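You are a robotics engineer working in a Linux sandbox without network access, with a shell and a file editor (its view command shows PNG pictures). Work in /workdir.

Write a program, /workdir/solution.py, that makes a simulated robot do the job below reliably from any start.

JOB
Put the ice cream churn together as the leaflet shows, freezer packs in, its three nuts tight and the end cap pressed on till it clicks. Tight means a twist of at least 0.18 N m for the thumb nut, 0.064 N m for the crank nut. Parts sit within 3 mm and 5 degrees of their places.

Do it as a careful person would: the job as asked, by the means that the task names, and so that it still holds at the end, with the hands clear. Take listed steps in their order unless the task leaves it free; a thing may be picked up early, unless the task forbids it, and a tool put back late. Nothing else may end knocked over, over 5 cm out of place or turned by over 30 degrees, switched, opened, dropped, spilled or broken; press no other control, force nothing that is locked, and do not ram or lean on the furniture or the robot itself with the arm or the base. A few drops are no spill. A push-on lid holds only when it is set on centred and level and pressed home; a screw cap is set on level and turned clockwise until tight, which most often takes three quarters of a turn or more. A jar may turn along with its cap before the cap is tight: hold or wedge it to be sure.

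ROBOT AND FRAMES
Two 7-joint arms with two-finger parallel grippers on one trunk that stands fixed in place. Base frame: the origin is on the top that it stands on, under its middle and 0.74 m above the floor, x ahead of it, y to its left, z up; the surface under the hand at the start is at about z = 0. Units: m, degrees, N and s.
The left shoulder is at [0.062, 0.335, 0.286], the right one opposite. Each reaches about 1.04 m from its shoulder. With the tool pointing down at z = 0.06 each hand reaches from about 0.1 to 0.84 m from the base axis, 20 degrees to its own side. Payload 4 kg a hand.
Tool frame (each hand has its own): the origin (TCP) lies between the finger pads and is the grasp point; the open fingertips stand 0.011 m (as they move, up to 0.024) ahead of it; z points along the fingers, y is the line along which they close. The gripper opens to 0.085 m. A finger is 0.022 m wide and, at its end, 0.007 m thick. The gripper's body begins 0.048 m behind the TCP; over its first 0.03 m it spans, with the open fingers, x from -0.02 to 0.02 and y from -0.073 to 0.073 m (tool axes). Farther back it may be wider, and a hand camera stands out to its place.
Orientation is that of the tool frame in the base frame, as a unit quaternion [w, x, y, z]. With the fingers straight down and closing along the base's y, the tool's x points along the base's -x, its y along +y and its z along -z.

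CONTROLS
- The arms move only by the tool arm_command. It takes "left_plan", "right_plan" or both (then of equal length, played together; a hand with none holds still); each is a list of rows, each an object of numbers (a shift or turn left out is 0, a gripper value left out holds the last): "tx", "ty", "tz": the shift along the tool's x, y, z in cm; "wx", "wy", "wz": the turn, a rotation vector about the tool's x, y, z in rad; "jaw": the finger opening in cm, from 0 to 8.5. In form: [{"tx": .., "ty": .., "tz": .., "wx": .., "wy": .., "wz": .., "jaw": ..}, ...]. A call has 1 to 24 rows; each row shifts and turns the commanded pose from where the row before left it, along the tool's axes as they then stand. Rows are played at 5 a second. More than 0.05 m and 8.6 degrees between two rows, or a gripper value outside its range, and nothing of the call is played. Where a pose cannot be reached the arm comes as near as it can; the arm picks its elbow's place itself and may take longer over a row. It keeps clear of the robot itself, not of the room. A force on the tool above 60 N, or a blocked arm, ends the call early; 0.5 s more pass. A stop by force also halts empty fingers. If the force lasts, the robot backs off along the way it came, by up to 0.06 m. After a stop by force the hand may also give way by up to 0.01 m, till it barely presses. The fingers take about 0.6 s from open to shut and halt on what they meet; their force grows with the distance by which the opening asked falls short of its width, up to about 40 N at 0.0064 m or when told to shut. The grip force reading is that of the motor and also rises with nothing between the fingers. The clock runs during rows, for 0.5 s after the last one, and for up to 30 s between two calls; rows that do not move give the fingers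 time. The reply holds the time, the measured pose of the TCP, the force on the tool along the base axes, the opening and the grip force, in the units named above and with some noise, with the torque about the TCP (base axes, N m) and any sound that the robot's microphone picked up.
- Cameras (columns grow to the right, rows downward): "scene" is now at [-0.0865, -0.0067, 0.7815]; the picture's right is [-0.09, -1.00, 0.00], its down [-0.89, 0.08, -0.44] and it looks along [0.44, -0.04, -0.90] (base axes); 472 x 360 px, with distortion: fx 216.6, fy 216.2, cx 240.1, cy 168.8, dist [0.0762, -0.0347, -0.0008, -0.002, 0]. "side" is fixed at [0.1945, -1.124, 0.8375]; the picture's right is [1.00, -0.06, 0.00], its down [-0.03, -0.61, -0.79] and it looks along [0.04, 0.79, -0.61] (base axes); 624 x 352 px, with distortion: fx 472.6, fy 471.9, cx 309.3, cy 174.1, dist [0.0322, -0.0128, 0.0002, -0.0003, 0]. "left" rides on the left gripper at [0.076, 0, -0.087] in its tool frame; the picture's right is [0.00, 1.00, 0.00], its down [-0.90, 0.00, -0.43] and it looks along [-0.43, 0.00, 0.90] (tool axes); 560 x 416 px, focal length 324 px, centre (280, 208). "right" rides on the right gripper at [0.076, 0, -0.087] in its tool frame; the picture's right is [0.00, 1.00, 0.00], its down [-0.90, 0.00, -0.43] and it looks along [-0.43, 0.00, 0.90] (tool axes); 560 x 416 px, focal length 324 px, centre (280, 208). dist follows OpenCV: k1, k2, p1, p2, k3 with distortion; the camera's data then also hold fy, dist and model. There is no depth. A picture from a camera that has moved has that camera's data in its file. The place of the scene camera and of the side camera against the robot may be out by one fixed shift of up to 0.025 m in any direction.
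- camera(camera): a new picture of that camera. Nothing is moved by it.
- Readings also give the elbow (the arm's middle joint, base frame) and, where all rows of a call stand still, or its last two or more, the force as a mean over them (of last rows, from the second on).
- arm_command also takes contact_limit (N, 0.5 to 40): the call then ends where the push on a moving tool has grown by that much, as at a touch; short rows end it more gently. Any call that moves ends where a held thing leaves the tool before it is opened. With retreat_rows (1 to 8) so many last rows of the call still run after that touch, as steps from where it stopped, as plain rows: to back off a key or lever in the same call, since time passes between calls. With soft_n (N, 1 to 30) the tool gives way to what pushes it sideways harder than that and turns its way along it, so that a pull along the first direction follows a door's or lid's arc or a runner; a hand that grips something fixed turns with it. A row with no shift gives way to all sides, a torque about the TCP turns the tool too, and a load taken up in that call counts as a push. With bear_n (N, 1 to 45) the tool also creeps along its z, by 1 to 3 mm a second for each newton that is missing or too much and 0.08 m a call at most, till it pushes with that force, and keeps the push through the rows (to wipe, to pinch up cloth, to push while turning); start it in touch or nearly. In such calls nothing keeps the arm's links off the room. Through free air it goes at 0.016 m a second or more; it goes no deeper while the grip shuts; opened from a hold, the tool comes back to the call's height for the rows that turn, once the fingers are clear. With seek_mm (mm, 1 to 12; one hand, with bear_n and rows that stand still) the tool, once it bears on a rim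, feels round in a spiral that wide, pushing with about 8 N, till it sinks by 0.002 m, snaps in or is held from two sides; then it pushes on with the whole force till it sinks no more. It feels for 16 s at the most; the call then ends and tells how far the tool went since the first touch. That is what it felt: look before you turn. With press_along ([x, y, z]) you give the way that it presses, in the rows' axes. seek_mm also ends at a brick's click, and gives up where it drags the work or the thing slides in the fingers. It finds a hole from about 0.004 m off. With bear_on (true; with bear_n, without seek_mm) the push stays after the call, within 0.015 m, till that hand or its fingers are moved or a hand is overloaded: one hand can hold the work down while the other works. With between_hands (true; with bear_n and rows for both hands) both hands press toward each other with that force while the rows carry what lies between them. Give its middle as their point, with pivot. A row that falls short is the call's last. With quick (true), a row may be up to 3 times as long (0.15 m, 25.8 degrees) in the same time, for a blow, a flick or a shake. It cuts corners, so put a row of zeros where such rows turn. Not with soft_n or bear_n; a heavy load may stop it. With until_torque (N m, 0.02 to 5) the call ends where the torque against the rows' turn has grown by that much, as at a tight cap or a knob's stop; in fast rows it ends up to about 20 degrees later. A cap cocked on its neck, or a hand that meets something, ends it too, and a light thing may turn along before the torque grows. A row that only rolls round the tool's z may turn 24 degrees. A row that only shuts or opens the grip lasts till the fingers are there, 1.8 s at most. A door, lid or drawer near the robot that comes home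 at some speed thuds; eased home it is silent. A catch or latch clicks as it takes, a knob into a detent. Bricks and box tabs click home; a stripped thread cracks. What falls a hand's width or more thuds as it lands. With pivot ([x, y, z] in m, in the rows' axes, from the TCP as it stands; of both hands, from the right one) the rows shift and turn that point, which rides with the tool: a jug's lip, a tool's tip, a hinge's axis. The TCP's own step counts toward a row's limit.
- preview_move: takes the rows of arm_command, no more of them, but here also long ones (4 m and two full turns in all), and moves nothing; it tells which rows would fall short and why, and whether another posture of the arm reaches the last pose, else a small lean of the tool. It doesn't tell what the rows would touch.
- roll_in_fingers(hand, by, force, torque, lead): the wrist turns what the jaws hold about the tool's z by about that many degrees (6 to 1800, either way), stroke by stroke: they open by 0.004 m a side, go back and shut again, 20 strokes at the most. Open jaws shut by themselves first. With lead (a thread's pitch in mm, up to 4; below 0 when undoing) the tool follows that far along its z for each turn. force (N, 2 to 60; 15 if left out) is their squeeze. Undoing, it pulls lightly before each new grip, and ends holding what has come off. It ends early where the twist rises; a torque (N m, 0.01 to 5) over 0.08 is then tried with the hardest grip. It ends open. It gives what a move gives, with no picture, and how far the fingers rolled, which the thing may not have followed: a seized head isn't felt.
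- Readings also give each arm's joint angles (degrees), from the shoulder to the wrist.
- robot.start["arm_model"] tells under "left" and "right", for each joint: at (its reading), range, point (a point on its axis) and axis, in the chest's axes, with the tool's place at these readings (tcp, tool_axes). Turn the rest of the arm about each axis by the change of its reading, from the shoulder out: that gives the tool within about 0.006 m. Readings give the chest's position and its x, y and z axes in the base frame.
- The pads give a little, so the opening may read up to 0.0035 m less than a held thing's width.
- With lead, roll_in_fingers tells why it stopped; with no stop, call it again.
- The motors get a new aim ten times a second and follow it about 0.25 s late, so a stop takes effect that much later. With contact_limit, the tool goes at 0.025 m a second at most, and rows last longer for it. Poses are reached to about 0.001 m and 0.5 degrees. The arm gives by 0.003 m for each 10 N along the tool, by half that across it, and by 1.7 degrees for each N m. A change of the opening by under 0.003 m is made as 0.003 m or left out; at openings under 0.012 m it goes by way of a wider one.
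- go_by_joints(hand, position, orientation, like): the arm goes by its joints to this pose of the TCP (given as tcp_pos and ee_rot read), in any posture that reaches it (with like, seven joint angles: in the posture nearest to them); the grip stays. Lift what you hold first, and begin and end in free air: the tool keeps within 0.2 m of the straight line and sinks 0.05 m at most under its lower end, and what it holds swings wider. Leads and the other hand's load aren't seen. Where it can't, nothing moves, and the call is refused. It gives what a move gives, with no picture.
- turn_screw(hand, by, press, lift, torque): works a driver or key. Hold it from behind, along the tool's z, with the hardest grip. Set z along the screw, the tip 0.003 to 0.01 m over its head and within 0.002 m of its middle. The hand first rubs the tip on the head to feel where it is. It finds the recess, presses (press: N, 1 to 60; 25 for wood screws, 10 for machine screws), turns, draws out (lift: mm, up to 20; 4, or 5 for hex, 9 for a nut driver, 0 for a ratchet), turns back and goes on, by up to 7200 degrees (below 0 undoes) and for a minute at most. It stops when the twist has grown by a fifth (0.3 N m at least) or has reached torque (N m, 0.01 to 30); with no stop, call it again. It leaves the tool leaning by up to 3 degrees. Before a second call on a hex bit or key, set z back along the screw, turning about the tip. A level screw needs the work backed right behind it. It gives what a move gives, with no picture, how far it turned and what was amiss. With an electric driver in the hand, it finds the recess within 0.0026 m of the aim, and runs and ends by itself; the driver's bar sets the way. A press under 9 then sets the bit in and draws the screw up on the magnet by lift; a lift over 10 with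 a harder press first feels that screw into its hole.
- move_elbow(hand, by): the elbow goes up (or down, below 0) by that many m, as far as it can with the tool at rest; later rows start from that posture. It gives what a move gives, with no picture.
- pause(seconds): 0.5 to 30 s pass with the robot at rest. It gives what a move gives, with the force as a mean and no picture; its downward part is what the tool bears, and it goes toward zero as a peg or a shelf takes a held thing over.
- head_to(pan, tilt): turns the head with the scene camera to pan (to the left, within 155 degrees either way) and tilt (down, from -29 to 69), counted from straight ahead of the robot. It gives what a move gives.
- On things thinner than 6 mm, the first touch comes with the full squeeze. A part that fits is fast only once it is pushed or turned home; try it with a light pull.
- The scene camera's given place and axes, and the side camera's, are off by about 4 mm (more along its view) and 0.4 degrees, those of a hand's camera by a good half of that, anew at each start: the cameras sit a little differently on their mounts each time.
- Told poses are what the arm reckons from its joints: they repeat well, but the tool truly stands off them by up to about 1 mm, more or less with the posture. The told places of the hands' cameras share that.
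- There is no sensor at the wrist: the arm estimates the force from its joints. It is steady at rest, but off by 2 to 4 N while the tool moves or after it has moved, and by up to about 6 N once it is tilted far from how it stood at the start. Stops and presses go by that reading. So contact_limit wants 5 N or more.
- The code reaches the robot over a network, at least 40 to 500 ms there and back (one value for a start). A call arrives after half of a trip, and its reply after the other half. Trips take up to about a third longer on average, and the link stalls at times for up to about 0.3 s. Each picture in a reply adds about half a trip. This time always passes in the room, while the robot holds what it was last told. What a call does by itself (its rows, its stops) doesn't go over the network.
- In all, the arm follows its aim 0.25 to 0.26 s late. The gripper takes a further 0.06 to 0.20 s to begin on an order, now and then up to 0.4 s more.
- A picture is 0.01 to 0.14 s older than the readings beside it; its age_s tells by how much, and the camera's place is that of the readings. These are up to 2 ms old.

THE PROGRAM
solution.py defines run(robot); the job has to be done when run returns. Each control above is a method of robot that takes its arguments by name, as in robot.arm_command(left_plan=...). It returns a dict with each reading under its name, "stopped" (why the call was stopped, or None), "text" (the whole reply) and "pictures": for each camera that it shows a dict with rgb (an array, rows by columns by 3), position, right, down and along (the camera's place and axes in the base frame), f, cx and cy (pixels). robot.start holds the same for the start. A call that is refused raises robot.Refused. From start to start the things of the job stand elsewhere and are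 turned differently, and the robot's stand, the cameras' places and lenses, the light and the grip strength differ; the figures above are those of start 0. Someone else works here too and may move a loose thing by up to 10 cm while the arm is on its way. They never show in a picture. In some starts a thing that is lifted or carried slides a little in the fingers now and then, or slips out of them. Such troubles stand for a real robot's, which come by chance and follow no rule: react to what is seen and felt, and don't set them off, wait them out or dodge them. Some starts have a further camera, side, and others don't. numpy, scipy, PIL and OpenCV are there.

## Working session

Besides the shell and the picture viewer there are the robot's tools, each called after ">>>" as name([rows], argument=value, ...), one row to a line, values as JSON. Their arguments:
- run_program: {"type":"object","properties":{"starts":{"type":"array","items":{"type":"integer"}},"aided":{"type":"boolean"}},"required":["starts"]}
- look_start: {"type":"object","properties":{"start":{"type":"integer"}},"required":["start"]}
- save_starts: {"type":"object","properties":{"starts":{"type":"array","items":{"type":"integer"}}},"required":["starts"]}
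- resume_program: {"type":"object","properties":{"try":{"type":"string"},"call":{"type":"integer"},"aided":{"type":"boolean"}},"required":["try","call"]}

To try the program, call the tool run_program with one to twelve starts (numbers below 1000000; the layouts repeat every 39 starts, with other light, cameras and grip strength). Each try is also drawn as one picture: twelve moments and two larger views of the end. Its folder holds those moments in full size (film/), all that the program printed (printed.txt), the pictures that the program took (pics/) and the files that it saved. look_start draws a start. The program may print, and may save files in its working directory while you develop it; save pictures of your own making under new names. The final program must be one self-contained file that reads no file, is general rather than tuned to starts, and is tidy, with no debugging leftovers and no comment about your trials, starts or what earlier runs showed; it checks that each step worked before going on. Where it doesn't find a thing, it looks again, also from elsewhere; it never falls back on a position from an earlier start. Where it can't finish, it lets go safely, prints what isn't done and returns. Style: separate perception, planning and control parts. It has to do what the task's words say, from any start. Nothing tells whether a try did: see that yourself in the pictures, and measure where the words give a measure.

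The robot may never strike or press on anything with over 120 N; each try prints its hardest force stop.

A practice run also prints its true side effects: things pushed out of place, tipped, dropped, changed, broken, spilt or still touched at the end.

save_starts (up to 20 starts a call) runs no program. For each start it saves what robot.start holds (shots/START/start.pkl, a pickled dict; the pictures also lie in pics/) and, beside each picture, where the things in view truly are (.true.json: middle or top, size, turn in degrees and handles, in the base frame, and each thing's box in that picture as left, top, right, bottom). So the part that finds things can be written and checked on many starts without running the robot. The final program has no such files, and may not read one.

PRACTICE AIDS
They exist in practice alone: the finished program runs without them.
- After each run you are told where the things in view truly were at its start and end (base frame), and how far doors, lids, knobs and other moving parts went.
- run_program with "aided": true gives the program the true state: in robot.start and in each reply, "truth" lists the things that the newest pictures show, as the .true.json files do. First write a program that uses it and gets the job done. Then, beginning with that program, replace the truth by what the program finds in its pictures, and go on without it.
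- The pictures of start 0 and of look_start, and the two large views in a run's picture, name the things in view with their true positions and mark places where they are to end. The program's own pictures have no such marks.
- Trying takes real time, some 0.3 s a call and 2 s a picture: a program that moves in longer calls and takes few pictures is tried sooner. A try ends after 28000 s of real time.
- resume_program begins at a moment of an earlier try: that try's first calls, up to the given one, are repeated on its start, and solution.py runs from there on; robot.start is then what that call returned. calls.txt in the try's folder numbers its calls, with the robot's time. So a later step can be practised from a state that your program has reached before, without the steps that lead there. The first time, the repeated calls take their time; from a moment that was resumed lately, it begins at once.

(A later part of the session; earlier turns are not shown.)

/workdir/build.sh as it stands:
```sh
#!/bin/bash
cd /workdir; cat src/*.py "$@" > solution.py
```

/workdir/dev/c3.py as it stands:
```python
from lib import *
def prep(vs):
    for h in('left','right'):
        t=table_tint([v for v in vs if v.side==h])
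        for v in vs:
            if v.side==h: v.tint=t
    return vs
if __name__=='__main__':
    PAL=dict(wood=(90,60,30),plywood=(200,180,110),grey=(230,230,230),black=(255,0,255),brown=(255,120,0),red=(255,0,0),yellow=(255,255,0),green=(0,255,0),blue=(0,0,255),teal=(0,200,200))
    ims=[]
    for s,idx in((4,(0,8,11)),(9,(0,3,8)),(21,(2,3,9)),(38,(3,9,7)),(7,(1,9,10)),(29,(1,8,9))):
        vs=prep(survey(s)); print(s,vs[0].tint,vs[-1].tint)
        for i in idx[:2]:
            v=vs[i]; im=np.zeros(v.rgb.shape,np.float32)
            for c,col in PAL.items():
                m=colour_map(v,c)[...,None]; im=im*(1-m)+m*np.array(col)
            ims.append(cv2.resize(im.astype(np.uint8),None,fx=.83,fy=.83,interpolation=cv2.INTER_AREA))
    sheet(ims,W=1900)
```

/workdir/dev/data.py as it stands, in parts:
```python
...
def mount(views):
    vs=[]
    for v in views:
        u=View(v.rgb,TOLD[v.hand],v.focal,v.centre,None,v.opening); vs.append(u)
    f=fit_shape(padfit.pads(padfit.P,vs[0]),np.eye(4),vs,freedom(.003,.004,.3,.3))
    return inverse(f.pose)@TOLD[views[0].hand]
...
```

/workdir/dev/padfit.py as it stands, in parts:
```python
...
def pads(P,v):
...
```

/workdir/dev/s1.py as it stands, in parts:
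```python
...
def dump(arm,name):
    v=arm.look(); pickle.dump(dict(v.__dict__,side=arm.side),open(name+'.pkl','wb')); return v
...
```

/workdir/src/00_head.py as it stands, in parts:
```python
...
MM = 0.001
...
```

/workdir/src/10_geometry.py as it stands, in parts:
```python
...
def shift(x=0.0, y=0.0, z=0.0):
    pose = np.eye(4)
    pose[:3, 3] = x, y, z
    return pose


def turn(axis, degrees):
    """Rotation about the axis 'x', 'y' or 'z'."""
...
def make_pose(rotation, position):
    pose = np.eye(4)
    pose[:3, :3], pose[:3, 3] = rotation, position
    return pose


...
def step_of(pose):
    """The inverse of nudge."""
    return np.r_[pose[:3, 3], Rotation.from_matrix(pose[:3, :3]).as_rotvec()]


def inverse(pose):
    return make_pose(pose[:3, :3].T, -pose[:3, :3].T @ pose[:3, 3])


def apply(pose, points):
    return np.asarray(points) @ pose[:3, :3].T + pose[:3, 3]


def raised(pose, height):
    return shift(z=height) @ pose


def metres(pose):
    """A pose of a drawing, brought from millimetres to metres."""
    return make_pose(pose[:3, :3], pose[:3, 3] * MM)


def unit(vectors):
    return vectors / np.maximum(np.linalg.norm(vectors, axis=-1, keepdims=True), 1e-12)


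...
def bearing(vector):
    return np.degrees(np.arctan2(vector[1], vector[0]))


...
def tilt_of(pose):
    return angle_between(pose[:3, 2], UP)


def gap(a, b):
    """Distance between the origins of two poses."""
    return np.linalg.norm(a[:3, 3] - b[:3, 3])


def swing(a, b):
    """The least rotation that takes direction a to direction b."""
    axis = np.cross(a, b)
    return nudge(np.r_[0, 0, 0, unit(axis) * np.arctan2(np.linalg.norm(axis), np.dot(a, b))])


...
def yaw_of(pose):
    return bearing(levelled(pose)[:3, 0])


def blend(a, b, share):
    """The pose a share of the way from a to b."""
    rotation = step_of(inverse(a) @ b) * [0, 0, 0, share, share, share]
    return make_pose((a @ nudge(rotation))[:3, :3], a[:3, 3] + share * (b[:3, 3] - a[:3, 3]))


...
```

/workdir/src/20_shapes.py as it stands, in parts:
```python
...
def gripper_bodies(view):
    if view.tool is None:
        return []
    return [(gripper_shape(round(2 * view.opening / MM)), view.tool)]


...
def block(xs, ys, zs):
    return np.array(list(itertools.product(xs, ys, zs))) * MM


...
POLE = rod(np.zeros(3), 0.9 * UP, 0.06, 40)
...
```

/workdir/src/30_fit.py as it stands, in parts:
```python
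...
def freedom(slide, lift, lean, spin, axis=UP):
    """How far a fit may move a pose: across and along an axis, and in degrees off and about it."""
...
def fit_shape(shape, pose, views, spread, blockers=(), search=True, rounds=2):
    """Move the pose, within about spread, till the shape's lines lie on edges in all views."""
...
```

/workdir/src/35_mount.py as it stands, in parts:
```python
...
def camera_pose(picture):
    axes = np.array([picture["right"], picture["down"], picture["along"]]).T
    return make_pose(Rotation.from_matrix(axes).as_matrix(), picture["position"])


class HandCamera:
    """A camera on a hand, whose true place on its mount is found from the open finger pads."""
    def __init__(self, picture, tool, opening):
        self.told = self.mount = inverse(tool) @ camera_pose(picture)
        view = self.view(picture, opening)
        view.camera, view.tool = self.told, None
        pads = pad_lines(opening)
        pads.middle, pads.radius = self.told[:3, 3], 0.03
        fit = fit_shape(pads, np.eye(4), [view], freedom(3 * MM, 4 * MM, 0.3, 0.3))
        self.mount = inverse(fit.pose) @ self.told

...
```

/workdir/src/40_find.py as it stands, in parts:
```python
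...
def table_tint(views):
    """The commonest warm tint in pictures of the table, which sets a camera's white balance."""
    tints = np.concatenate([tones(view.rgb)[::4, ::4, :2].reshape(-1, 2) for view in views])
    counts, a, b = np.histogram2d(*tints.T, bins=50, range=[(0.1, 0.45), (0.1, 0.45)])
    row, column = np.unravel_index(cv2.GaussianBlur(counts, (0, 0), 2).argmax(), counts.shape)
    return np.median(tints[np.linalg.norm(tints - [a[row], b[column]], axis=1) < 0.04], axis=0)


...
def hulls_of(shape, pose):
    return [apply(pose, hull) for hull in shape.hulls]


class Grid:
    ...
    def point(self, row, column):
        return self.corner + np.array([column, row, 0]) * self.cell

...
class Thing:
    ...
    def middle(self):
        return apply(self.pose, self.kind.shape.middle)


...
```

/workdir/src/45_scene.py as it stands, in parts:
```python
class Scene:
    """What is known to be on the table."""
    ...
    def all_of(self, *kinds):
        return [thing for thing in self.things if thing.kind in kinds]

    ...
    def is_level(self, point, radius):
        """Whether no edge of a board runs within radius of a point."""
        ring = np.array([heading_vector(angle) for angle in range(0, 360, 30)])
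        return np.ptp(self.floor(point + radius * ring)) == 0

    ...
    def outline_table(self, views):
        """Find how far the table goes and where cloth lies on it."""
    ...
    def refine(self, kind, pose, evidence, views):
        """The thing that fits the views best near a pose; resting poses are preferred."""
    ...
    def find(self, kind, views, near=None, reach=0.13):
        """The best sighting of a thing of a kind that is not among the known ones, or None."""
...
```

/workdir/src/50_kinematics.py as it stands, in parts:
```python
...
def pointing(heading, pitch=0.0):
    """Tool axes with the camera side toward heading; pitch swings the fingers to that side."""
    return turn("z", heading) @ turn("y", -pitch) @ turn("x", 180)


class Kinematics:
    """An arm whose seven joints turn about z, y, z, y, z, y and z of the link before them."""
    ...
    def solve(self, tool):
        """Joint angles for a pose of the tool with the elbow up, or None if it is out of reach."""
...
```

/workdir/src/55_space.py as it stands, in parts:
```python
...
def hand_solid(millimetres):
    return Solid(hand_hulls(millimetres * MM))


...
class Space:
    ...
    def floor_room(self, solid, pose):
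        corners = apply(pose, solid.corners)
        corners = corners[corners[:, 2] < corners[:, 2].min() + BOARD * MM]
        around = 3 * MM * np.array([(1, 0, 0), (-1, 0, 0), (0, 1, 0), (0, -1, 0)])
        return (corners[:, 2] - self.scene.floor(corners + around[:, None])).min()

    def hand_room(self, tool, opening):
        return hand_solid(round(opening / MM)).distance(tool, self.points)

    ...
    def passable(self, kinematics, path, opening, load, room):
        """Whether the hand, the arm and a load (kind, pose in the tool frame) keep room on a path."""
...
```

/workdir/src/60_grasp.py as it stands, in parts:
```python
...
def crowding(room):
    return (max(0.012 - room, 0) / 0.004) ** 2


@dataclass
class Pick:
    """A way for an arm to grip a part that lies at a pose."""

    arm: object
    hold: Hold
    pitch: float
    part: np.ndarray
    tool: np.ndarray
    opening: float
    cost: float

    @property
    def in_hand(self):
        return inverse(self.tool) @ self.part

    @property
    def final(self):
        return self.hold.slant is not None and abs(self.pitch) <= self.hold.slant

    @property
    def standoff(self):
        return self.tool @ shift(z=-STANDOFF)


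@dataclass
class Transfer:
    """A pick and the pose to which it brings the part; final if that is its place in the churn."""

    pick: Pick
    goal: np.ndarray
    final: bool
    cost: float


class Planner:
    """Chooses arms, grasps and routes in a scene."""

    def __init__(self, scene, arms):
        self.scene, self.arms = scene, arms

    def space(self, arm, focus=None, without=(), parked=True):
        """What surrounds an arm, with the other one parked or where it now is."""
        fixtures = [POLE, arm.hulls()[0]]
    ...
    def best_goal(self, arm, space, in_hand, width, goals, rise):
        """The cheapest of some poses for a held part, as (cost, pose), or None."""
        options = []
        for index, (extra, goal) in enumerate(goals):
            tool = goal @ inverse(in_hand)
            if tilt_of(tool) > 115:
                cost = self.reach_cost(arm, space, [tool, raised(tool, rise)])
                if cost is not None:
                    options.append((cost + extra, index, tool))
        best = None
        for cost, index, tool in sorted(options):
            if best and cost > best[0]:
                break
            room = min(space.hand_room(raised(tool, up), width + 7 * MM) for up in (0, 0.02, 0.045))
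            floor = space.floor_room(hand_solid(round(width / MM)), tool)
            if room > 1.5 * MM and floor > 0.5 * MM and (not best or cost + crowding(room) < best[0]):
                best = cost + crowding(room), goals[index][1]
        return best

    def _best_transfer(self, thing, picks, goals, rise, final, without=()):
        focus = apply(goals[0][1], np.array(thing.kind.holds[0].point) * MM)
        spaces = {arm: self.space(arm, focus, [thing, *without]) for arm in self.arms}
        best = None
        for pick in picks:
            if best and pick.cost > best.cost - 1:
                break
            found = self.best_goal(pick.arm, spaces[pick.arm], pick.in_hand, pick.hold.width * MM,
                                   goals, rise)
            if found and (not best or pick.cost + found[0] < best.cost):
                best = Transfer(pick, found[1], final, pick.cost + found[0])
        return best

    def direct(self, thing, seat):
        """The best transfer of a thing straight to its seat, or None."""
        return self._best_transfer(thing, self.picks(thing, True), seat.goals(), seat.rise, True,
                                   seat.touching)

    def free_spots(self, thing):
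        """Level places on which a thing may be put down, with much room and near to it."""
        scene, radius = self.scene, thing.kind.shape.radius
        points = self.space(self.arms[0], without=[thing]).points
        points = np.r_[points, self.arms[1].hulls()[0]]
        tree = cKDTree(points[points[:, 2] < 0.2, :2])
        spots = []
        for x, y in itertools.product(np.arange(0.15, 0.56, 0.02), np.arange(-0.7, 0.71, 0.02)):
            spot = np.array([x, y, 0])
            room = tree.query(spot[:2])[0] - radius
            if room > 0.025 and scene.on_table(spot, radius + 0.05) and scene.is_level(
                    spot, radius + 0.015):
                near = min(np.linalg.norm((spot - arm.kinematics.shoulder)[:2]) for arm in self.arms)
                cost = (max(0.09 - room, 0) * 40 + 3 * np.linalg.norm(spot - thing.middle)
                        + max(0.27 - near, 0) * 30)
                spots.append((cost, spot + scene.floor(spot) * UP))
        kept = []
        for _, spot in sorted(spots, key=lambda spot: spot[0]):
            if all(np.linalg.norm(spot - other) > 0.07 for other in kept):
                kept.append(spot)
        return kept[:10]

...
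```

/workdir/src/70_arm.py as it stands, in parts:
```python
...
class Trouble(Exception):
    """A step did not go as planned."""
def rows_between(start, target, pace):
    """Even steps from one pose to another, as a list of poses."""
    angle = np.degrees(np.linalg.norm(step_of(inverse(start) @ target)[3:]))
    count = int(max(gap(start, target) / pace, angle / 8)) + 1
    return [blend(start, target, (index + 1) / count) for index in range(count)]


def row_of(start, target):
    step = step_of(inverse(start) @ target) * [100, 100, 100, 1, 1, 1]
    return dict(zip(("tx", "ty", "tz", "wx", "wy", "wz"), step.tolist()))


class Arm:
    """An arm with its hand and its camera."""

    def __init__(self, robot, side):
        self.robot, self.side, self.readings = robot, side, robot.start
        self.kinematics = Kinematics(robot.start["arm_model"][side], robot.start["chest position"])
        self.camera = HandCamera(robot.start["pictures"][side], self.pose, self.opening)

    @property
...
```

```bash
cd /workdir; python - <<'E'
p='src/60_grasp.py'; s=open(p).read()
s=s.replace('''goals, rise, final, without=()):''','''goals, rise, final):''').replace("[thing, *without]","[thing]")
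s=s.replace('''seat.goals(), seat.rise, True,
                                   seat.touching)''','''seat.goals(), seat.rise, True)''')
s=s.replace('''class Planner:''','''@dataclass
class Seat:
    """The place of a part on the one that carries it; heights are in mm.

    The part meets the first thing at entry above its seat and is let go at drop above it.
    yaws are the turns about z that fit, and aside is how far the hand stands back to see the seat.
    """

    kind: Kind
    parent: Thing
    offset: np.ndarray
    entry: float
    clear: float
    yaws: tuple = tuple(range(0, 360, 15))
    drop: float = 0.0
    aside: float = 0.0

    @property
    def pose(self):
        return self.parent.pose @ metres(self.offset)

    @property
    def rise(self):
        """Height over the place of release at which the part is clear of the churn."""
        return (self.clear - self.drop) * MM

    def goals(self):
        return [(0, self.pose @ shift(z=self.drop * MM) @ turn("z", yaw)) for yaw in self.yaws]

    def nearest(self, pose):
        """The place of release that takes the least turn from a pose of the part."""
        if not self.kind.turns:
            goal = self.goals()[0][1]
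            return make_pose(swing(pose[:3, 2], goal[:3, 2])[:3, :3] @ pose[:3, :3], goal[:3, 3])
        return max((goal for _, goal in self.goals()), key=lambda goal: goal[:3, 0] @ pose[:3, 0])


class Planner:''')
open(p,'w').write(s)

p='src/45_scene.py'; s=open(p).read()
s+='''
    def update(self, thing, views, reach=0.13):
        """Look for a known thing at its pose, then round it; returns whether it was seen."""
        self.things.remove(thing)
        evidence = self.evidence(thing.kind.colour, views)
        seen = self.refine(thing.kind, thing.pose, evidence, views)
        if seen.score < 0.62 or gap(seen.pose, thing.pose) > 4 * MM:
            other = self.find(thing.kind, views, thing.middle, reach)
            seen = other if other and other.score > seen.score else seen
        self.things.append(thing)
        if seen.score >= self.SURE:
            thing.pose, thing.score = seen.pose, seen.score
        return seen.score >= self.SURE


def fit_in_hand(kind, hold, pose, view):
    """Fit a gripped part, which can have slid and swung between the pads."""
    axes = view.tool[:3, :3]
    lever = apply(pose, kind.shape.middle) - apply(pose, np.array(hold.point) * MM)
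    free_spin = kind.turns and (len(hold.azimuths) > 4 or kind is BRIDGE)
    spins = np.c_[axes[:, :2], pose[:3, 2]] * np.radians([0.5, 3, 2 if free_spin else 0.2])
    spread = np.block([[axes * [2 * MM, 0.3 * MM, 2 * MM], np.cross(spins.T, lever).T],
                       [np.zeros((3, 3)), spins]])
    return fit_shape(kind.shape, pose, [view], spread)
'''
open(p,'w').write(s)

p='src/35_mount.py'; s=open(p).read()
s=s.replace('''        self.told = self.mount = inverse(tool) @ camera_pose(picture)
''','''        self.told = self.mount = inverse(tool) @ camera_pose(picture)
        self.tint = None
''')
open(p,'w').write(s)

p='src/70_arm.py'; s=open(p).read()
i=s.index('class Arm:')
s=s[:i]+'''@dataclass
class Load:
    """A thing in a hand, with its pose in the tool frame."""

    thing: Thing
    hold: Hold
    in_hand: np.ndarray


class Arm:
    """An arm with its hand and its camera."""

    def __init__(self, robot, side):
        self.robot, self.side, self.readings = robot, side, robot.start
        self.sign = 1 if side == "left" else -1
        self.kinematics = Kinematics(robot.start["arm_model"][side], robot.start["chest position"])
        self.camera = HandCamera(robot.start["pictures"][side], self.pose, self.opening)
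        self.parking = shift(0.24, 0.66 * self.sign, 0.38) @ pointing(62 * self.sign)
        self.parking_joints = self.kinematics.solve(self.parking)
        self.load = None

    @property
    def pose(self):
        w, x, y, z = self.readings[self.side + "_ee_rot"]
        return make_pose(Rotation.from_quat([x, y, z, w]).as_matrix(),
                         self.readings[self.side + "_tcp_pos"])

    @property
    def joints(self):
        return np.array(self.readings[self.side + "_joint angles"])

    @property
    def opening(self):
        return self.readings[self.side + "_width"]

    @property
    def burden(self):
        return self.load and (self.load.thing.kind, self.load.in_hand)

    @property
    def part(self):
        """The pose of the part in the hand."""
        return self.pose @ self.load.in_hand

    def hulls(self, joints=None):
        return self.kinematics.hulls(self.joints if joints is None else joints, self.opening)

    def look(self):
        picture = self.robot.camera(camera=self.side)["pictures"][self.side]
        return self.camera.view(picture, self.opening)

    def play(self, rows, **options):
        """Play rows of any number; returns why they were stopped, or None."""
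        for first in range(0, len(rows), 24):
            plan = {self.side + "_plan": rows[first:first + 24]}
            self.readings = self.robot.arm_command(**plan, **options)
            if self.readings["stopped"]:
                break
        return self.readings["stopped"]

    def glide(self, *targets, pace=0.03, jaw=None, **options):
        """Move on straight lines through the poses, easing into the last."""
        poses = [self.pose]
        for target in targets:
            poses += rows_between(poses[-1], target, pace)
        if gap(*poses[-2:]) > 0.012:
            poses[-1:] = [blend(*poses[-2:], share) for share in (0.6, 0.9, 1)]
        rows = [row_of(a, b) for a, b in zip(poses, poses[1:])]
        if jaw is not None:
            rows[0]["jaw"] = jaw * 100
        return self.play(rows, **options)

    def feel(self, target, pace=0.005, limit=7):
        """Move gently toward a pose; returns whether something was touched."""
        return bool(self.glide(target, pace=pace, contact_limit=limit))

    def set_jaw(self, opening):
        return self.play([{"jaw": float(np.clip(opening * 100, 0, 8.5))}])

    def swing_to(self, target, joints):
        """Move by the joints to a pose of the tool."""
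        x, y, z, w = Rotation.from_matrix(target[:3, :3]).as_quat().tolist()
        try:
            self.readings = self.robot.go_by_joints(
                hand=self.side, position=target[:3, 3].tolist(), orientation=[w, x, y, z],
                like=joints.tolist())
        except self.robot.Refused as refusal:
            return str(refusal)
        return self.readings["stopped"]

    def press(self, force, **options):
        """Push straight down with a force."""
        down = (-self.pose[2, :3]).tolist()
        return self.play([{"tz": 0}] * 8, bear_n=force, press_along=down, **options)

    def roll(self, **options):
        self.readings = self.robot.roll_in_fingers(hand=self.side, **options)
        return self.readings["stopped"]
'''
open(p,'w').write(s)
E
cat > src/75_worker.py <<'E'


# ======================================================================================
# Control: looking, travelling, gripping and putting down
# ======================================================================================

STATIONS = ((0.23, 0.10, 15), (0.42, 0.10, 20), (0.44, 0.33, 20), (0.28, 0.30, 5),
            (0.37, 0.53, 18), (0.17, 0.55, 8))
SEARCH_ORDER = (TUB, LEAFLET, PACK_BOARD, BRIDGE_BOARD, CAN, PACK, LID, BRIDGE, SHAFT, THUMB_NUT,
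                CRANK_NUT, PADDLE, CRANK, BUSHING, GRIP, CAP)


class Worker:
    """Both arms at the table, with what they know of it."""

    def __init__(self, robot):
        self.arms = [Arm(robot, side) for side in ("left", "right")]
        self.scene = Scene()
        self.planner = Planner(self.scene, self.arms)

    def other(self, arm):
        return self.arms[arm is self.arms[0]]

    def look(self, arm):
        view = arm.look()
        view.tint = arm.camera.tint
        view.robot = [POLE, *arm.hulls()[:2], *self.other(arm).hulls(),
                      *hulls_of(*gripper_bodies(view)[0])]
        if arm.load:
            view.robot += hulls_of(arm.load.thing.kind.shape, view.tool @ arm.load.in_hand)
        return view

    def travel(self, arm, target):
        """Bring the tool to a pose in free air, over whatever is in the way."""
        route = self.planner.route(arm, target)
        if route is None:
            raise Trouble(f"the {arm.side} arm has no free way")
        rise, stops = route
        stopped = gap(rise, arm.pose) > 0.002 and arm.glide(rise)
        for pose, joints in stops:
            stopped = stopped or arm.swing_to(pose, joints)
        if stopped or (gap(target, arm.pose) > 0.003 and (stopped := arm.glide(target))):
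            raise Trouble(f"the {arm.side} arm was stopped: {stopped}")

    def park(self, arm):
        if gap(arm.pose, arm.parking) > 0.03:
            self.travel(arm, arm.parking)

    def station(self, arm, x, y, pitch, height=0.46):
        """The pose of the tool that puts its camera over a point."""
        axes = pointing(bearing(np.array([x, y]) - arm.kinematics.shoulder[:2]), pitch)
        return shift(*([x, y, height] - apply(axes, arm.camera.mount[:3, 3]))) @ axes

    def survey(self):
        """Pictures of the whole table from above, taken by one hand after the other."""
        views = []
        for arm in self.arms:
            self.park(self.other(arm))
            own = []
            for x, y, pitch in STATIONS[::arm.sign]:
                self.travel(arm, self.station(arm, x, y * arm.sign, pitch))
                own.append(self.look(arm))
            if arm.camera.tint is None:
                arm.camera.tint = table_tint(own)
            for view in own:
                view.tint = arm.camera.tint
            views += own
        return views

    def take_stock(self):
        views = self.survey()
        self.scene.outline_table(views)
        for kind in SEARCH_ORDER:
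            for _ in range(kind.count):
                thing = self.scene.find(kind, views)
                note("found", kind.name, thing and (thing.middle, tilt_of(thing.pose), thing.score))
                if thing and thing.score > 0.42:
                    self.scene.things.append(thing)

    def side_view(self, arm, thing):
        """A picture of a thing from another direction than the hand now sees it."""
        space = self.planner.space(arm, parked=False)
        start = arm.pose
        for angle, axis in itertools.product((25, -25, 15, -15), "xy"):
            pivot = make_pose(start[:3, :3], thing.middle)
            pose = pivot @ turn(axis, angle) @ inverse(pivot) @ raised(start, 0.03)
            path = [arm.kinematics.solve(blend(start, pose, share)) for share in (0.3, 0.6, 1)]
            if all(joints is not None for joints in path) and space.passable(
                    arm.kinematics, path, arm.opening, None, 0.012):
                arm.glide(pose)
                view = self.look(arm)
                arm.glide(start)
                return [view]
        return []

    def inspect(self, arm, thing):
        """Measure a thing from close by; returns whether it was seen."""
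        views, before = [self.look(arm)], thing.pose
        seen = self.scene.update(thing, views)
        plain = tilt_of(thing.pose) < 1 and self.scene.is_level(
            thing.middle, np.hypot(*thing.kind.shape.high[:2]) + 0.004)
        if not seen or not (plain or gap(before, thing.pose) < 1.5 * MM):
            views += self.side_view(arm, thing)
            seen = self.scene.update(thing, views)
        note("inspect", thing.kind.name, seen, len(views), thing.score, tilt_of(thing.pose),
             (thing.pose - before)[:3, 3] / MM)
        return seen

    def approach(self, thing, seat):
        """Bring a hand over a thing and check it from there; returns the transfer to make."""
        checked = False
        for _ in range(5):
            transfer = self.planner.transfer(thing, seat)
            if transfer is None:
                raise Trouble(f"the {thing.kind.name} cannot be gripped where it lies")
            pick, arm = transfer.pick, transfer.pick.arm
            note("plan", arm.side, pick.pitch, pick.opening, pick.cost, transfer.cost, transfer.final)
            step = step_of(inverse(arm.pose) @ pick.standoff)
            if checked and np.linalg.norm(step[:3]) < 0.02 and np.linalg.norm(step[3:]) < 0.6:
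                return transfer
            self.park(self.other(arm))
            if abs(arm.opening - pick.opening) > 0.02:
                arm.set_jaw(max(pick.opening, 0.05))
            self.travel(arm, pick.standoff)
            checked = self.inspect(arm, thing)
            if not checked:
                raise Trouble(f"the {thing.kind.name} is not where it was")
        raise Trouble(f"the {thing.kind.name} is hard to make out")

    def grip(self, thing, pick):
        arm = pick.arm
        arm.glide(pick.standoff, jaw=pick.opening)
        touched = arm.feel(pick.tool @ shift(z=-0.015)) or arm.feel(pick.tool, 0.003)
        miss = step_of(inverse(pick.tool) @ arm.pose)
        note("grip", touched, miss[:3] / MM, np.degrees(miss[3:]))
        if gap(arm.pose, pick.tool) < 2.5 * MM:
            arm.set_jaw(0)
            note("width", arm.opening / MM)
            if abs(arm.opening / MM + 0.5 - pick.hold.width) < 2.5:
                in_hand = inverse(arm.pose) @ pick.part
                off_centre = apply(in_hand, np.array(pick.hold.point) * MM)[1]
                arm.load = Load(thing, pick.hold, shift(y=-off_centre) @ in_hand)
                self.scene.things.remove(thing)
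                return
            arm.set_jaw(pick.opening)
        arm.glide(pick.standoff)
        raise Trouble(f"the {thing.kind.name} was missed")

    def check_load(self, arm, view):
        """Measure how a part sits in the hand."""
        load = arm.load
        fit = fit_in_hand(load.thing.kind, load.hold, view.tool @ load.in_hand, view)
        change = step_of(inverse(view.tool) @ fit.pose @ inverse(load.in_hand))
        note("in hand", fit.support, fit.count, change[:3] / MM, np.degrees(change[3:]))
        load.in_hand = inverse(view.tool) @ fit.pose

    def release(self, arm, pose, rise):
        """Let go of a part that is then at a pose, and draw the hand up."""
        thing = arm.load.thing
        arm.set_jaw((arm.load.hold.width + 7) * MM)
        arm.load, thing.pose = None, pose
        self.scene.things.append(thing)
        arm.glide(raised(arm.pose, rise))

    def put_down(self, arm, goal):
        """Set the part in a hand down on the table."""
        self.travel(arm, raised(goal, 0.04) @ inverse(arm.load.in_hand))
        self.check_load(arm, self.look(arm))
        tool = goal @ inverse(arm.load.in_hand)
        arm.glide(raised(tool, 0.008))
        touched = arm.feel(raised(tool, -1 * MM), 0.002)
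        note("put down", touched, (arm.part - goal)[:3, 3] / MM)
        self.release(arm, goal, 0.06)

    def fetch(self, thing, seat):
        """Take a thing so that it can be brought to its seat; returns the arm and the goal."""
        for _ in range(4):
            transfer = self.approach(thing, seat)
            self.grip(thing, transfer.pick)
            if transfer.final:
                return transfer.pick.arm, transfer.goal
            self.put_down(transfer.pick.arm, transfer.goal)
        raise Trouble(f"the {thing.kind.name} could not be stood up")
E
cat > src/80_job.py <<'E'


# ======================================================================================
# The job
# ======================================================================================

class Job(Worker):
    """The steps of the leaflet."""

    def __init__(self, robot):
        super().__init__(robot)
        self.churn = []

    def built(self, kind):
        return [thing for thing in self.churn if thing.kind is kind]

    def loose(self, kind):
        return [thing for thing in self.scene.all_of(kind) if thing not in self.churn]

    def next_seat(self):
        """The seat of the next part in the leaflet's order, or None when all are filled."""
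        def last(kind):
            return (self.built(kind) or [None])[-1]

        tub, can, shaft, bridge, crank = map(last, (TUB, CAN, SHAFT, BRIDGE, CRANK))
        seats = [Seat(CAN, tub, shift(z=8), 13, 145),
                 Seat(SHAFT, can, shift(z=3), 14, 140, self.yaws_on(can, tub, SQUARE)),
                 *[Seat(PADDLE, shaft, shift(z=z), 180 - z, 205 - z, SQUARE, 93 - z, 35)
                   for z in (17.7, 45.7, 73.7)],
                 Seat(LID, can, shift(z=112), 66, 95, aside=55),
                 *[Seat(PACK, tub, sleeve @ shift(z=8), 27, 160, ACROSS) for sleeve in SLEEVES],
                 Seat(BRIDGE, tub, shift(z=149.5), 42, 75, ALONG),
                 *[Seat(THUMB_NUT, tub, stud @ shift(z=157.5), 11, 50) for stud in STUDS],
                 Seat(BUSHING, bridge, shift(z=-0.2), 42, 70, aside=20),
                 Seat(CRANK, shaft, shift(z=156.3), 24, 60, SQUARE, aside=20),
                 Seat(GRIP, crank, CRANK_PIN @ shift(z=8.7), 56, 80, aside=20),
                 Seat(CRANK_NUT, crank, shift(z=15.5), 9, 65),
                 Seat(CAP, crank, CRANK_PIN @ shift(z=54), 10, 45)]
        return (seats + [None])[len(self.churn) - 1]

    @staticmethod
    def yaws_on(parent, thing, yaws):
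        """Turns counted from a thing's x, as turns counted from the parent's x."""
        return parent and tuple(yaw + yaw_of(thing.pose) - yaw_of(parent.pose) for yaw in yaws)

    def move_with(self, thing, pose):
        """Give a part of the churn a new pose; all that was put on later moves with it."""
        motion = pose @ inverse(thing.pose)
        for part in self.churn[self.churn.index(thing):]:
            part.pose = motion @ part.pose

    def refit(self, thing, view, held, spread):
        blockers = [other.body for other in self.churn if other is not thing] + held
        fit = fit_shape(thing.kind.shape, thing.pose, [view], spread, blockers)
        change = step_of(inverse(thing.pose) @ fit.pose)
        note("refit", thing.kind.name, fit.support, fit.count, (fit.pose - thing.pose)[:3, 3] / MM,
             np.degrees(change[3:]))
        return fit

    def measure(self, arm, seat):
        """One picture for the part in the hand and for its seat."""
        view = self.look(arm)
        self.check_load(arm, view)
        held = [(seat.kind.shape, view.tool @ arm.load.in_hand)]
        tub = self.churn[0]
        self.move_with(tub, self.refit(tub, view, held, freedom(3 * MM, 0.01 * MM, 0.01, 2)).pose)
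        for thing in self.built(CAN) + self.built(SHAFT) + self.built(BRIDGE) + self.built(CRANK):
            spin = 5 if thing.kind.turns else 0.01
            fit = self.refit(thing, view, held, freedom(1.5 * MM, 0.01 * MM, 0.01, spin))
            if fit.support > 0.5:
                thing.pose = fit.pose

    def insert(self, arm, seat):
        """Lower the part in a hand into its seat; returns how far above it the part stopped."""
        def tool(height):
            return raised(seat.nearest(arm.part), height) @ inverse(arm.load.in_hand)

        entry = (seat.entry - seat.drop) * MM
        arm.glide(tool(seat.rise))
        for height, pace in ((entry + 0.012, 0.005), (entry + 0.003, 0.003), (-1 * MM, 0.003)):
            touched = arm.feel(tool(height), pace)
            miss = step_of(inverse(seat.nearest(arm.part)) @ arm.part)
            note("insert", touched, (arm.part - seat.nearest(arm.part))[:3, 3] / MM,
                 np.degrees(miss[3:]))
            if touched:
                break
        return arm.part[2, 3] - seat.nearest(arm.part)[2, 3]

    def install(self, seat):
        thing = min(self.loose(seat.kind), key=lambda thing: tilt_of(thing.pose))
        arm, goal = self.fetch(thing, seat)
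        hover = raised(goal, seat.rise) @ inverse(arm.load.in_hand)
        back = -seat.aside * MM * unit(hover[:3, 0] * [1, 1, 0])
        self.travel(arm, shift(*back) @ hover)
        self.measure(arm, seat)
        short = self.insert(arm, seat)
        if seat.kind in (THUMB_NUT, CRANK_NUT):
            raise Trouble("nut")
        if short > 2 * MM:
            arm.press(10, seek_mm=4)
            note("seek", (arm.part - seat.nearest(arm.part))[:3, 3] / MM)
        if seat.kind in (LID, CAP):
            arm.press(25)
            note("press", (arm.part - seat.nearest(arm.part))[:3, 3] / MM)
        self.release(arm, raised(seat.nearest(arm.part), -seat.drop * MM), 0.08)
        self.churn.append(thing)
        self.look(arm)

    def assemble(self):
        if not self.churn:
            self.take_stock()
            self.churn += self.scene.all_of(TUB)
        while seat := self.next_seat():
            checkpoint(self)
            self.install(seat)


def run(robot):
    Job(robot).assemble()
E
cat > dev/trace.py <<'E'


# ---- development tracing
import pickle, os, time, traceback
np.set_printoptions(precision=2, suppress=True, linewidth=200)
LOG = open('log.txt', 'w'); CALLS = [0]; NV = [0]; T0 = time.time()
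def fmt(a):
    if isinstance(a, (float, np.floating)): return f'{a:.3g}'
    if isinstance(a, np.ndarray): return '[' + ' '.join(f'{x:.3f}' if abs(a).max() < 0.8 and len(a) == 3 and False else f'{x:.2f}' for x in a.ravel()) + ']'
    if isinstance(a, (tuple, list)): return '(' + ' '.join(map(fmt, a)) + ')'
    return str(a)
def note(*a): print(*map(fmt, a), file=LOG, flush=True)
class Traced:
    def __init__(s, r): s._r = r; s.start = r.start; s.Refused = r.Refused
    def __getattr__(s, n):
        f = getattr(s._r, n)
        def g(**k):
            CALLS[0] += 1
            try: r = f(**k)
            except s.Refused as e: note('  REFUSED', n, e); raise
            t = r.get('text', '')
            extra = [l for l in t.split('\n') if l and not l.startswith(('left_', 'right_', 'time', 'chest', 'head'))]
            if n != 'camera' and (r.get('stopped') or extra): note('  #', CALLS[0], n, {a: b for a, b in k.items() if 'plan' not in a and a not in ('position', 'orientation', 'like', 'press_along')}, r.get('stopped'), '|'.join(extra)[:600])
            return r
        return g
_look = Worker.look
def look(self, arm):
    v = _look(self, arm); NV[0] += 1
    pickle.dump(dict(v.__dict__, side=arm.side, things=[(t.kind.name, t.pose) for t in self.scene.things],
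                     load=arm.load and (arm.load.thing.kind.name, arm.load.in_hand, arm.load.hold.point)), open(f'v{NV[0]:03d}.pkl', 'wb'))
    note('  view', NV[0], 'call', CALLS[0]); return v
Worker.look = look
def checkpoint(job):
    note('== step', len(job.churn), job.next_seat().kind.name, 'call', CALLS[0], 't', job.arms[0].readings['time'], job.arms[1].readings['time'], 'real', time.time() - T0)
    st = dict(things=[(t.kind.name, t.pose, t.score) for t in job.scene.things], churn=[job.scene.things.index(t) for t in job.churn], clutter=job.scene.clutter, table=job.scene.table,
              arms=[dict(kin=a.kinematics.__dict__, cam=a.camera.__dict__, readings={k: v for k, v in a.readings.items() if k not in ('pictures',)}) for a in job.arms], call=CALLS[0], start=START[0])
    pickle.dump(st, open(f'state{len(job.churn):02d}.pkl', 'wb'))
START = [None]
def restore(robot, path):
    st = pickle.load(open(path, 'rb')); K = {k.name: k for k in SEARCH_ORDER}
    robot.start = START[0] = st['start']; job = Job(robot)
    job.scene.things += [Thing(K[n], p, s) for n, p, s in st['things']]; job.churn = [job.scene.things[i] for i in st['churn']]
    job.scene.clutter, job.scene.table = st['clutter'], st['table']
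    for a, d in zip(job.arms, st['arms']): a.camera.__dict__.update(d['cam']); a.readings = d['readings']
    CALLS[0] = st['call']; return job
def run(robot):
    robot = Traced(robot)
    if robot.start.get('time', 0) > 0 or 'arm_model' not in robot.start: job = restore(robot, open('/workdir/tmp/resume.txt').read().strip())
    else: START[0] = dict(robot.start, pictures={k: v for k, v in robot.start['pictures'].items() if k in ('left', 'right')}); job = Job(robot)
    try: job.assemble(); print('finished')
    except Exception as e:
        note(traceback.format_exc()); print('step', len(job.churn), repr(e))
E
cat > dev/p1.py <<'E'
# offline planning check on surveyed starts
from f1 import *
import types
def note(*a): pass
K={k.name:k for k in SEARCH_ORDER}
def mk(s):
    d=pickle.load(open(f'/workdir/shots/{s}/start.pkl','rb'))
    job=Job(types.SimpleNamespace(start=d)); vs=load(s); job.scene.outline_table(vs)
    job.scene.things+=[Thing(K[n],p) for n,p in pickle.load(open(f'/workdir/tmp/found{s}.pkl','rb'))]
    job.churn=job.scene.all_of(TUB); return job
def teleport(arm,tool,w=None):
    q=arm.kinematics.solve(tool); r=dict(arm.readings); x,y,z,ww=Rotation.from_matrix(tool[:3,:3]).as_quat()
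    r[arm.side+'_ee_rot']=[ww,x,y,z]; r[arm.side+'_tcp_pos']=tool[:3,3]; r[arm.side+'_joint angles']=q
    if w is not None: r[arm.side+'_width']=w
    arm.readings=r
def simulate(job,s,verbose):
    for a in job.arms: teleport(a,a.parking)
    while seat:=job.next_seat():
        if not job.loose(seat.kind): print(s,'missing',seat.kind.name); return
        thing=min(job.loose(seat.kind),key=lambda t:tilt_of(t.pose))
        for k in range(4):
            t0=time.time(); tr=job.planner.transfer(thing,seat); t1=time.time()
            if tr is None: print(s,seat.kind.name,'NO PLAN',thing.middle.round(3),round(tilt_of(thing.pose))); break
            p=tr.pick; arm=p.arm; teleport(job.other(arm),job.other(arm).parking); teleport(arm,arm.pose,max(p.opening,0.05))
            r1=job.planner.route(arm,p.standoff); teleport(arm,p.tool,p.hold.width*MM); arm.load=Load(thing,p.hold,p.in_hand); job.scene.things.remove(thing)
            tool=tr.goal@inverse(p.in_hand); r2=job.planner.route(arm,raised(tool,seat.rise if tr.final else 0.04))
            if verbose or not tr.final or tr.cost>8 or not r1 or not r2 or len(r1[1])+len(r2[1])>2:
                print(s,seat.kind.name,thing.middle.round(2),f'tilt {tilt_of(thing.pose):.0f}',arm.side,'pitch',p.pitch,f'slope {180-tilt_of(p.tool):.0f} open {p.opening/MM-p.hold.width:.0f} cost {p.cost:.1f} {tr.cost:.1f}','final' if tr.final else tr.goal[:3,3].round(2),[r and (round(r[0][2,3],2),len(r[1])) for r in(r1,r2)],f'{t1-t0:.1f}s {time.time()-t1:.1f}s')
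            arm.load=None; job.scene.things.append(thing); thing.pose=tr.goal; teleport(arm,raised(tool,0.06 if not tr.final else min(0.08,seat.rise)))
            if tr.final: break
        thing.pose=raised(seat.nearest(thing.pose),-seat.drop*MM); job.churn.append(thing)
if __name__=='__main__':
    for s in [int(a) for a in sys.argv[1:] if a!='-v']:
        t0=time.time(); simulate(mk(s),s,'-v' in sys.argv); print(s,f'{time.time()-t0:.0f}s')
E
cd dev; export OMP_NUM_THREADS=1 OPENBLAS_NUM_THREADS=1; python p1.py 0 -v
```

```text
0 can [0.41 0.33 0.07] tilt 0 left pitch 0 slope 0 open 14 cost 0.4 1.1 final [(np.float64(0.38), 1), (np.float64(0.33), 1)] 0.4s 0.1s
0 shaft [0.46 0.15 0.1 ] tilt 0 left pitch 0 slope 0 open 14 cost 0.2 0.2 final [(np.float64(0.21), 1), (np.float64(0.34), 1)] 0.2s 0.1s
0 paddle [ 0.25 -0.3   0.02] tilt 0 left pitch -10 slope 10 open 14 cost 1.2 2.4 final [(np.float64(0.26), 1), (np.float64(0.21), 1)] 0.2s 0.1s
0 paddle [ 0.48 -0.32  0.02] tilt 0 right pitch -10 slope 10 open 14 cost 1.4 3.1 final [(np.float64(0.38), 1), (np.float64(0.21), 1)] 0.3s 0.1s
0 paddle [ 0.35 -0.3   0.02] tilt 0 right pitch -10 slope 10 open 14 cost 1.3 2.5 final [(np.float64(0.24), 1), (np.float64(0.21), 1)] 0.2s 0.1s
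0 lid [0.1  0.18 0.01] tilt 0 right pitch 20 slope 20 open 14 cost 2.3 2.6 final [(np.float64(0.26), 1), (np.float64(0.24), 1)] 0.2s 0.1s
0 freezer pack [0.22 0.15 0.06] tilt 0 right pitch 0 slope 0 open 14 cost 0.3 3.1 final [(np.float64(0.28), 1), (np.float64(0.25), 1)] 2.5s 0.1s
0 freezer pack [0.48 0.07 0.05] tilt 0 right pitch 0 slope 0 open 14 cost 0.2 2.8 final [(np.float64(0.21), 1), (np.float64(0.24), 1)] 3.7s 0.1s
0 freezer pack [0.39 0.22 0.06] tilt 0 right pitch 0 slope 0 open 14 cost 0.3 2.9 final [(np.float64(0.21), 1), (np.float64(0.21), 2)] 3.1s 0.1s
0 freezer pack [0.32 0.19 0.06] tilt 0 right pitch 0 slope 0 open 14 cost 0.3 2.9 final [(np.float64(0.24), 1), (np.float64(0.33), 1)] 3.2s 0.1s
0 bridge [ 0.35 -0.21  0.02] tilt 0 right pitch 0 slope 0 open 14 cost 0.3 1.1 final [(np.float64(0.21), 1), (np.float64(0.24), 1)] 0.1s 0.1s
0 thumb nut [0.29 0.34 0.02] tilt 0 right pitch 10 slope 10 open 14 cost 1.2 1.5 [0.33 0.3  0.01] [(np.float64(0.24), 1), (np.float64(0.08), 1)] 3.1s 0.1s
0 thumb nut [0.33 0.3  0.02] tilt 0 right pitch 0 slope 0 open 14 cost 0.1 4.8 final [(np.float64(0.1), 1), (np.float64(0.07), 1)] 2.3s 0.0s
0 thumb nut [0.18 0.32 0.01] tilt 43 right pitch -45 slope 21 open 14 cost 12.4 12.7 [0.33 0.3  0.01] [(np.float64(0.23), 1), None] 2.8s 1.5s
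0 thumb nut [0.33 0.3  0.02] tilt 0 right pitch 0 slope 0 open 14 cost 0.2 5.2 final [(np.float64(0.1), 1), (np.float64(0.07), 1)] 2.2s 0.1s
0 bushing [ 0.23 -0.38  0.02] tilt 0 left pitch 10 slope 10 open 14 cost 1.7 8.7 final [(np.float64(0.38), 2), (np.float64(0.08), 1)] 4.7s 0.1s
0 crank [ 0.33 -0.39  0.04] tilt 0 right pitch -10 slope 10 open 14 cost 1.8 7.1 final [(np.float64(0.38), 1), (np.float64(0.16), 1)] 0.1s 0.1s
0 crank grip [ 0.44 -0.42  0.03] tilt 0 right pitch 0 slope 0 open 14 cost 0.5 0.6 final [(np.float64(0.26), 1), (np.float64(0.21), 1)] 0.6s 0.2s
0 crank nut [ 0.27 -0.47  0.01] tilt 24 right pitch 0 slope 24 open 14 cost 2.5 4.3 final [(np.float64(0.3), 1), (np.float64(0.07), 1)] 1.1s 0.1s
0 end cap [ 0.37 -0.45  0.02] tilt 0 right pitch 0 slope 0 open 14 cost 0.5 5.5 final [(np.float64(0.28), 1), (np.float64(0.07), 1)] 1.0s 0.1s
0 36s
```

```bash
cd /workdir; python - <<'E'
p='src/60_grasp.py'; s=open(p).read()
s=s.replace('''            room = min(space.hand_room(raised(tool, up), width + 7 * MM) for up in (0, 0.02, 0.045))
            floor = space.floor_room(hand_solid(round(width / MM)), tool)
            if room > 1.5 * MM and floor > 0.5 * MM and (not best or cost + crowding(room) < best[0]):
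                best = cost + crowding(room), goals[index][1]
''','''            rooms = [space.hand_room(raised(tool, up), width + 7 * MM)
                     for up in (0, 0.008, 0.025, 0.05)]
            floor = space.floor_room(hand_solid(round(width / MM)), tool)
            cost += crowding(min(rooms[1:])) / 2
            if min(rooms) > 1.2 * MM and floor > 0.5 * MM and (not best or cost < best[0]):
                best = cost, goals[index][1]
''')
open(p,'w').write(s)
p='dev/p1.py'; s=open(p).read()
s=s.replace("(round(r[0][2,3],2),len(r[1]))","f'{r[0][2,3]:.2f}/{len(r[1])}'")
open(p,'w').write(s)
E
./build.sh dev/trace.py; cd dev; export OMP_NUM_THREADS=1 OPENBLAS_NUM_THREADS=1; python p1.py 0 -v | cut -c1-130 | sed -n 3,15p
```

```text
0 paddle [ 0.25 -0.3   0.02] tilt 0 left pitch 0 slope 0 open 14 cost 0.3 0.7 final ['0.26/1', '0.17/1'] 0.1s 0.1s
0 paddle [ 0.48 -0.32  0.02] tilt 0 right pitch 0 slope 0 open 14 cost 0.5 1.6 final ['0.38/1', '0.21/1'] 0.1s 0.1s
0 paddle [ 0.35 -0.3   0.02] tilt 0 right pitch 0 slope 0 open 14 cost 0.7 1.1 final ['0.24/1', '0.21/1'] 0.1s 0.1s
0 lid [0.1  0.18 0.01] tilt 0 right pitch 20 slope 20 open 14 cost 2.2 2.5 final ['0.23/1', '0.24/1'] 0.2s 0.1s
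0 freezer pack [0.22 0.15 0.06] tilt 0 right pitch 0 slope 0 open 14 cost 0.3 1.8 final ['0.28/1', '0.25/1'] 1.0s 0.1s
0 freezer pack [0.48 0.07 0.05] tilt 0 right pitch 0 slope 0 open 14 cost 0.2 1.5 final ['0.21/1', '0.24/1'] 1.1s 0.1s
0 freezer pack [0.39 0.22 0.06] tilt 0 right pitch 0 slope 0 open 14 cost 0.3 1.6 final ['0.21/1', '0.21/2'] 1.6s 0.1s
0 freezer pack [0.32 0.19 0.06] tilt 0 right pitch 0 slope 0 open 14 cost 0.3 1.7 final ['0.24/1', '0.33/1'] 1.6s 0.1s
0 bridge [ 0.35 -0.21  0.02] tilt 0 right pitch 0 slope 0 open 14 cost 0.3 0.4 final ['0.21/1', '0.24/1'] 0.1s 0.1s
0 thumb nut [0.29 0.34 0.02] tilt 0 right pitch 10 slope 10 open 14 cost 1.2 1.5 [0.33 0.3  0.01] ['0.24/1', '0.08/1'] 0.9s 0.0s
0 thumb nut [0.33 0.3  0.02] tilt 0 right pitch 0 slope 0 open 14 cost 0.1 0.4 final ['0.10/1', '0.07/1'] 0.2s 0.0s
0 thumb nut [0.18 0.32 0.01] tilt 43 right pitch -45 slope 21 open 14 cost 12.3 12.7 [0.33 0.3  0.01] ['0.23/1', None] 0.7s 1.5s
0 thumb nut [0.33 0.3  0.02] tilt 0 right pitch 0 slope 0 open 14 cost 0.2 0.8 final ['0.10/1', '0.07/1'] 0.2s 0.1s
```

>>> run_program(starts=[0,9])

```text
start 0: the program ran to its end; ended at 212 s after 92 calls; force stops 0; side effects: none; picture: runs/011_start0/film.png
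truly, at the start (base frame, m): churn tub middle [0.268, -0.034, 0.084], turned 13.0 degrees; cream can middle [0.406, 0.334, 0.067], turned -37.0 degrees; dasher shaft middle [0.462, 0.15, 0.101], turned -90.0 degrees; paddle middle [0.25, -0.304, 0.022], turned -46.0 degrees; paddle middle [0.35, -0.306, 0.022], turned -46.0 degrees; paddle middle [0.479, -0.32, 0.022], turned 144.0 degrees; can lid middle [0.096, 0.175, 0.011], turned -76.0 degrees; freezer pack middle [0.22, 0.15, 0.063], turned -90.0 degrees; freezer pack middle [0.393, 0.223, 0.063], turned 39.0 degrees; freezer pack middle [0.314, 0.192, 0.063], turned -105.0 degrees; freezer pack middle [0.482, 0.071, 0.055], turned 110.0 degrees; bridge middle [0.353, -0.211, 0.022], turned -1.0 degrees; bushing middle [0.233, -0.378, 0.017], turned -91.0 degrees; crank middle [0.327, -0.393, 0.04], turned -1.0 degrees; crank grip middle [0.435, -0.425, 0.031], turned 34.0 degrees; thumb nut middle [0.183, 0.318, 0.011], turned 58.0 degrees
truly, at the end (base frame, m): churn tub middle [0.268, -0.034, 0.084], turned 13.0 degrees; cream can middle [0.269, -0.034, 0.071], turned -99.0 degrees; dasher shaft middle [0.269, -0.033, 0.107], turned -167.0 degrees; paddle middle [0.268, -0.329, 0.022], turned -48.0 degrees; paddle middle [0.35, -0.306, 0.022], turned -46.0 degrees; paddle middle [0.479, -0.32, 0.022], turned 144.0 degrees; can lid middle [0.096, 0.175, 0.011], turned -76.0 degrees; freezer pack middle [0.22, 0.15, 0.063], turned -90.0 degrees; freezer pack middle [0.393, 0.223, 0.063], turned 39.0 degrees; freezer pack middle [0.314, 0.192, 0.063], turned -105.0 degrees; freezer pack middle [0.482, 0.071, 0.055], turned 110.0 degrees; bridge middle [0.353, -0.211, 0.022], turned -1.0 degrees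; bushing middle [0.233, -0.378, 0.017], turned -91.0 degrees; crank middle [0.327, -0.393, 0.04], turned -1.0 degrees; crank grip middle [0.435, -0.425, 0.031], turned 34.0 degrees; thumb nut middle [0.183, 0.318, 0.011], turned 58.0 degrees
step 3 Trouble('the paddle was missed')

start 9: the program ran to its end; ended at 633 s after 235 calls; force stops 0; side effects: ch ice3 is still touched; picture: runs/011_start9/film.png
truly, at the start (base frame, m): churn tub middle [0.247, -0.052, 0.084], turned 174.0 degrees; cream can middle [0.426, 0.33, 0.067], turned -55.0 degrees; dasher shaft middle [0.462, 0.15, 0.101], turned -90.0 degrees; paddle middle [0.24, -0.31, 0.022], turned -45.0 degrees; paddle middle [0.34, -0.31, 0.022], turned -45.0 degrees; paddle middle [0.465, -0.323, 0.022], turned -25.0 degrees; can lid middle [0.088, 0.211, 0.011], turned 160.0 degrees; freezer pack middle [0.22, 0.15, 0.063], turned -90.0 degrees; freezer pack middle [0.28, 0.15, 0.063], turned -90.0 degrees; freezer pack middle [0.314, 0.236, 0.063], turned -88.0 degrees; freezer pack middle [0.472, 0.028, 0.011], turned -2.0 degrees; bridge middle [0.34, -0.215, 0.022], turned 0.0 degrees; bushing middle [0.182, -0.487, 0.014], turned 154.0 degrees; crank middle [0.319, -0.397, 0.04], turned 0.0 degrees; crank grip middle [0.339, -0.463, 0.031], turned -161.0 degrees; thumb nut middle [0.225, 0.35, 0.015], turned -90.0 degrees
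truly, at the end (base frame, m): churn tub middle [0.247, -0.052, 0.084], turned 174.0 degrees; cream can middle [0.248, -0.052, 0.071], turned -116.0 degrees; dasher shaft middle [0.248, -0.052, 0.107], turned -93.0 degrees; paddle middle [0.248, -0.052, 0.105], turned -2.0 degrees; paddle middle [0.248, -0.052, 0.077], turned -3.0 degrees; paddle middle [0.248, -0.052, 0.049], turned -3.0 degrees; can lid middle [0.248, -0.052, 0.135], turned 132.0 degrees; freezer pack middle [0.295, -0.013, 0.067], turned -50.0 degrees; freezer pack middle [0.286, -0.1, 0.067], turned -141.0 degrees; freezer pack middle [0.199, -0.092, 0.067], turned 129.0 degrees; freezer pack middle [0.478, 0.026, 0.308], turned -1.0 degrees; bridge middle [0.34, -0.215, 0.022], turned 0.0 degrees; bushing middle [0.182, -0.487, 0.014], turned 154.0 degrees; crank middle [0.318, -0.397, 0.04], turned 0.0 degrees; crank grip middle [0.339, -0.463, 0.031], turned -161.0 degrees; thumb nut middle [0.225, 0.35, 0.015], turned -90.0 degrees
step 10 Trouble('the right arm was stopped: it found no way there; nothing moved')
```

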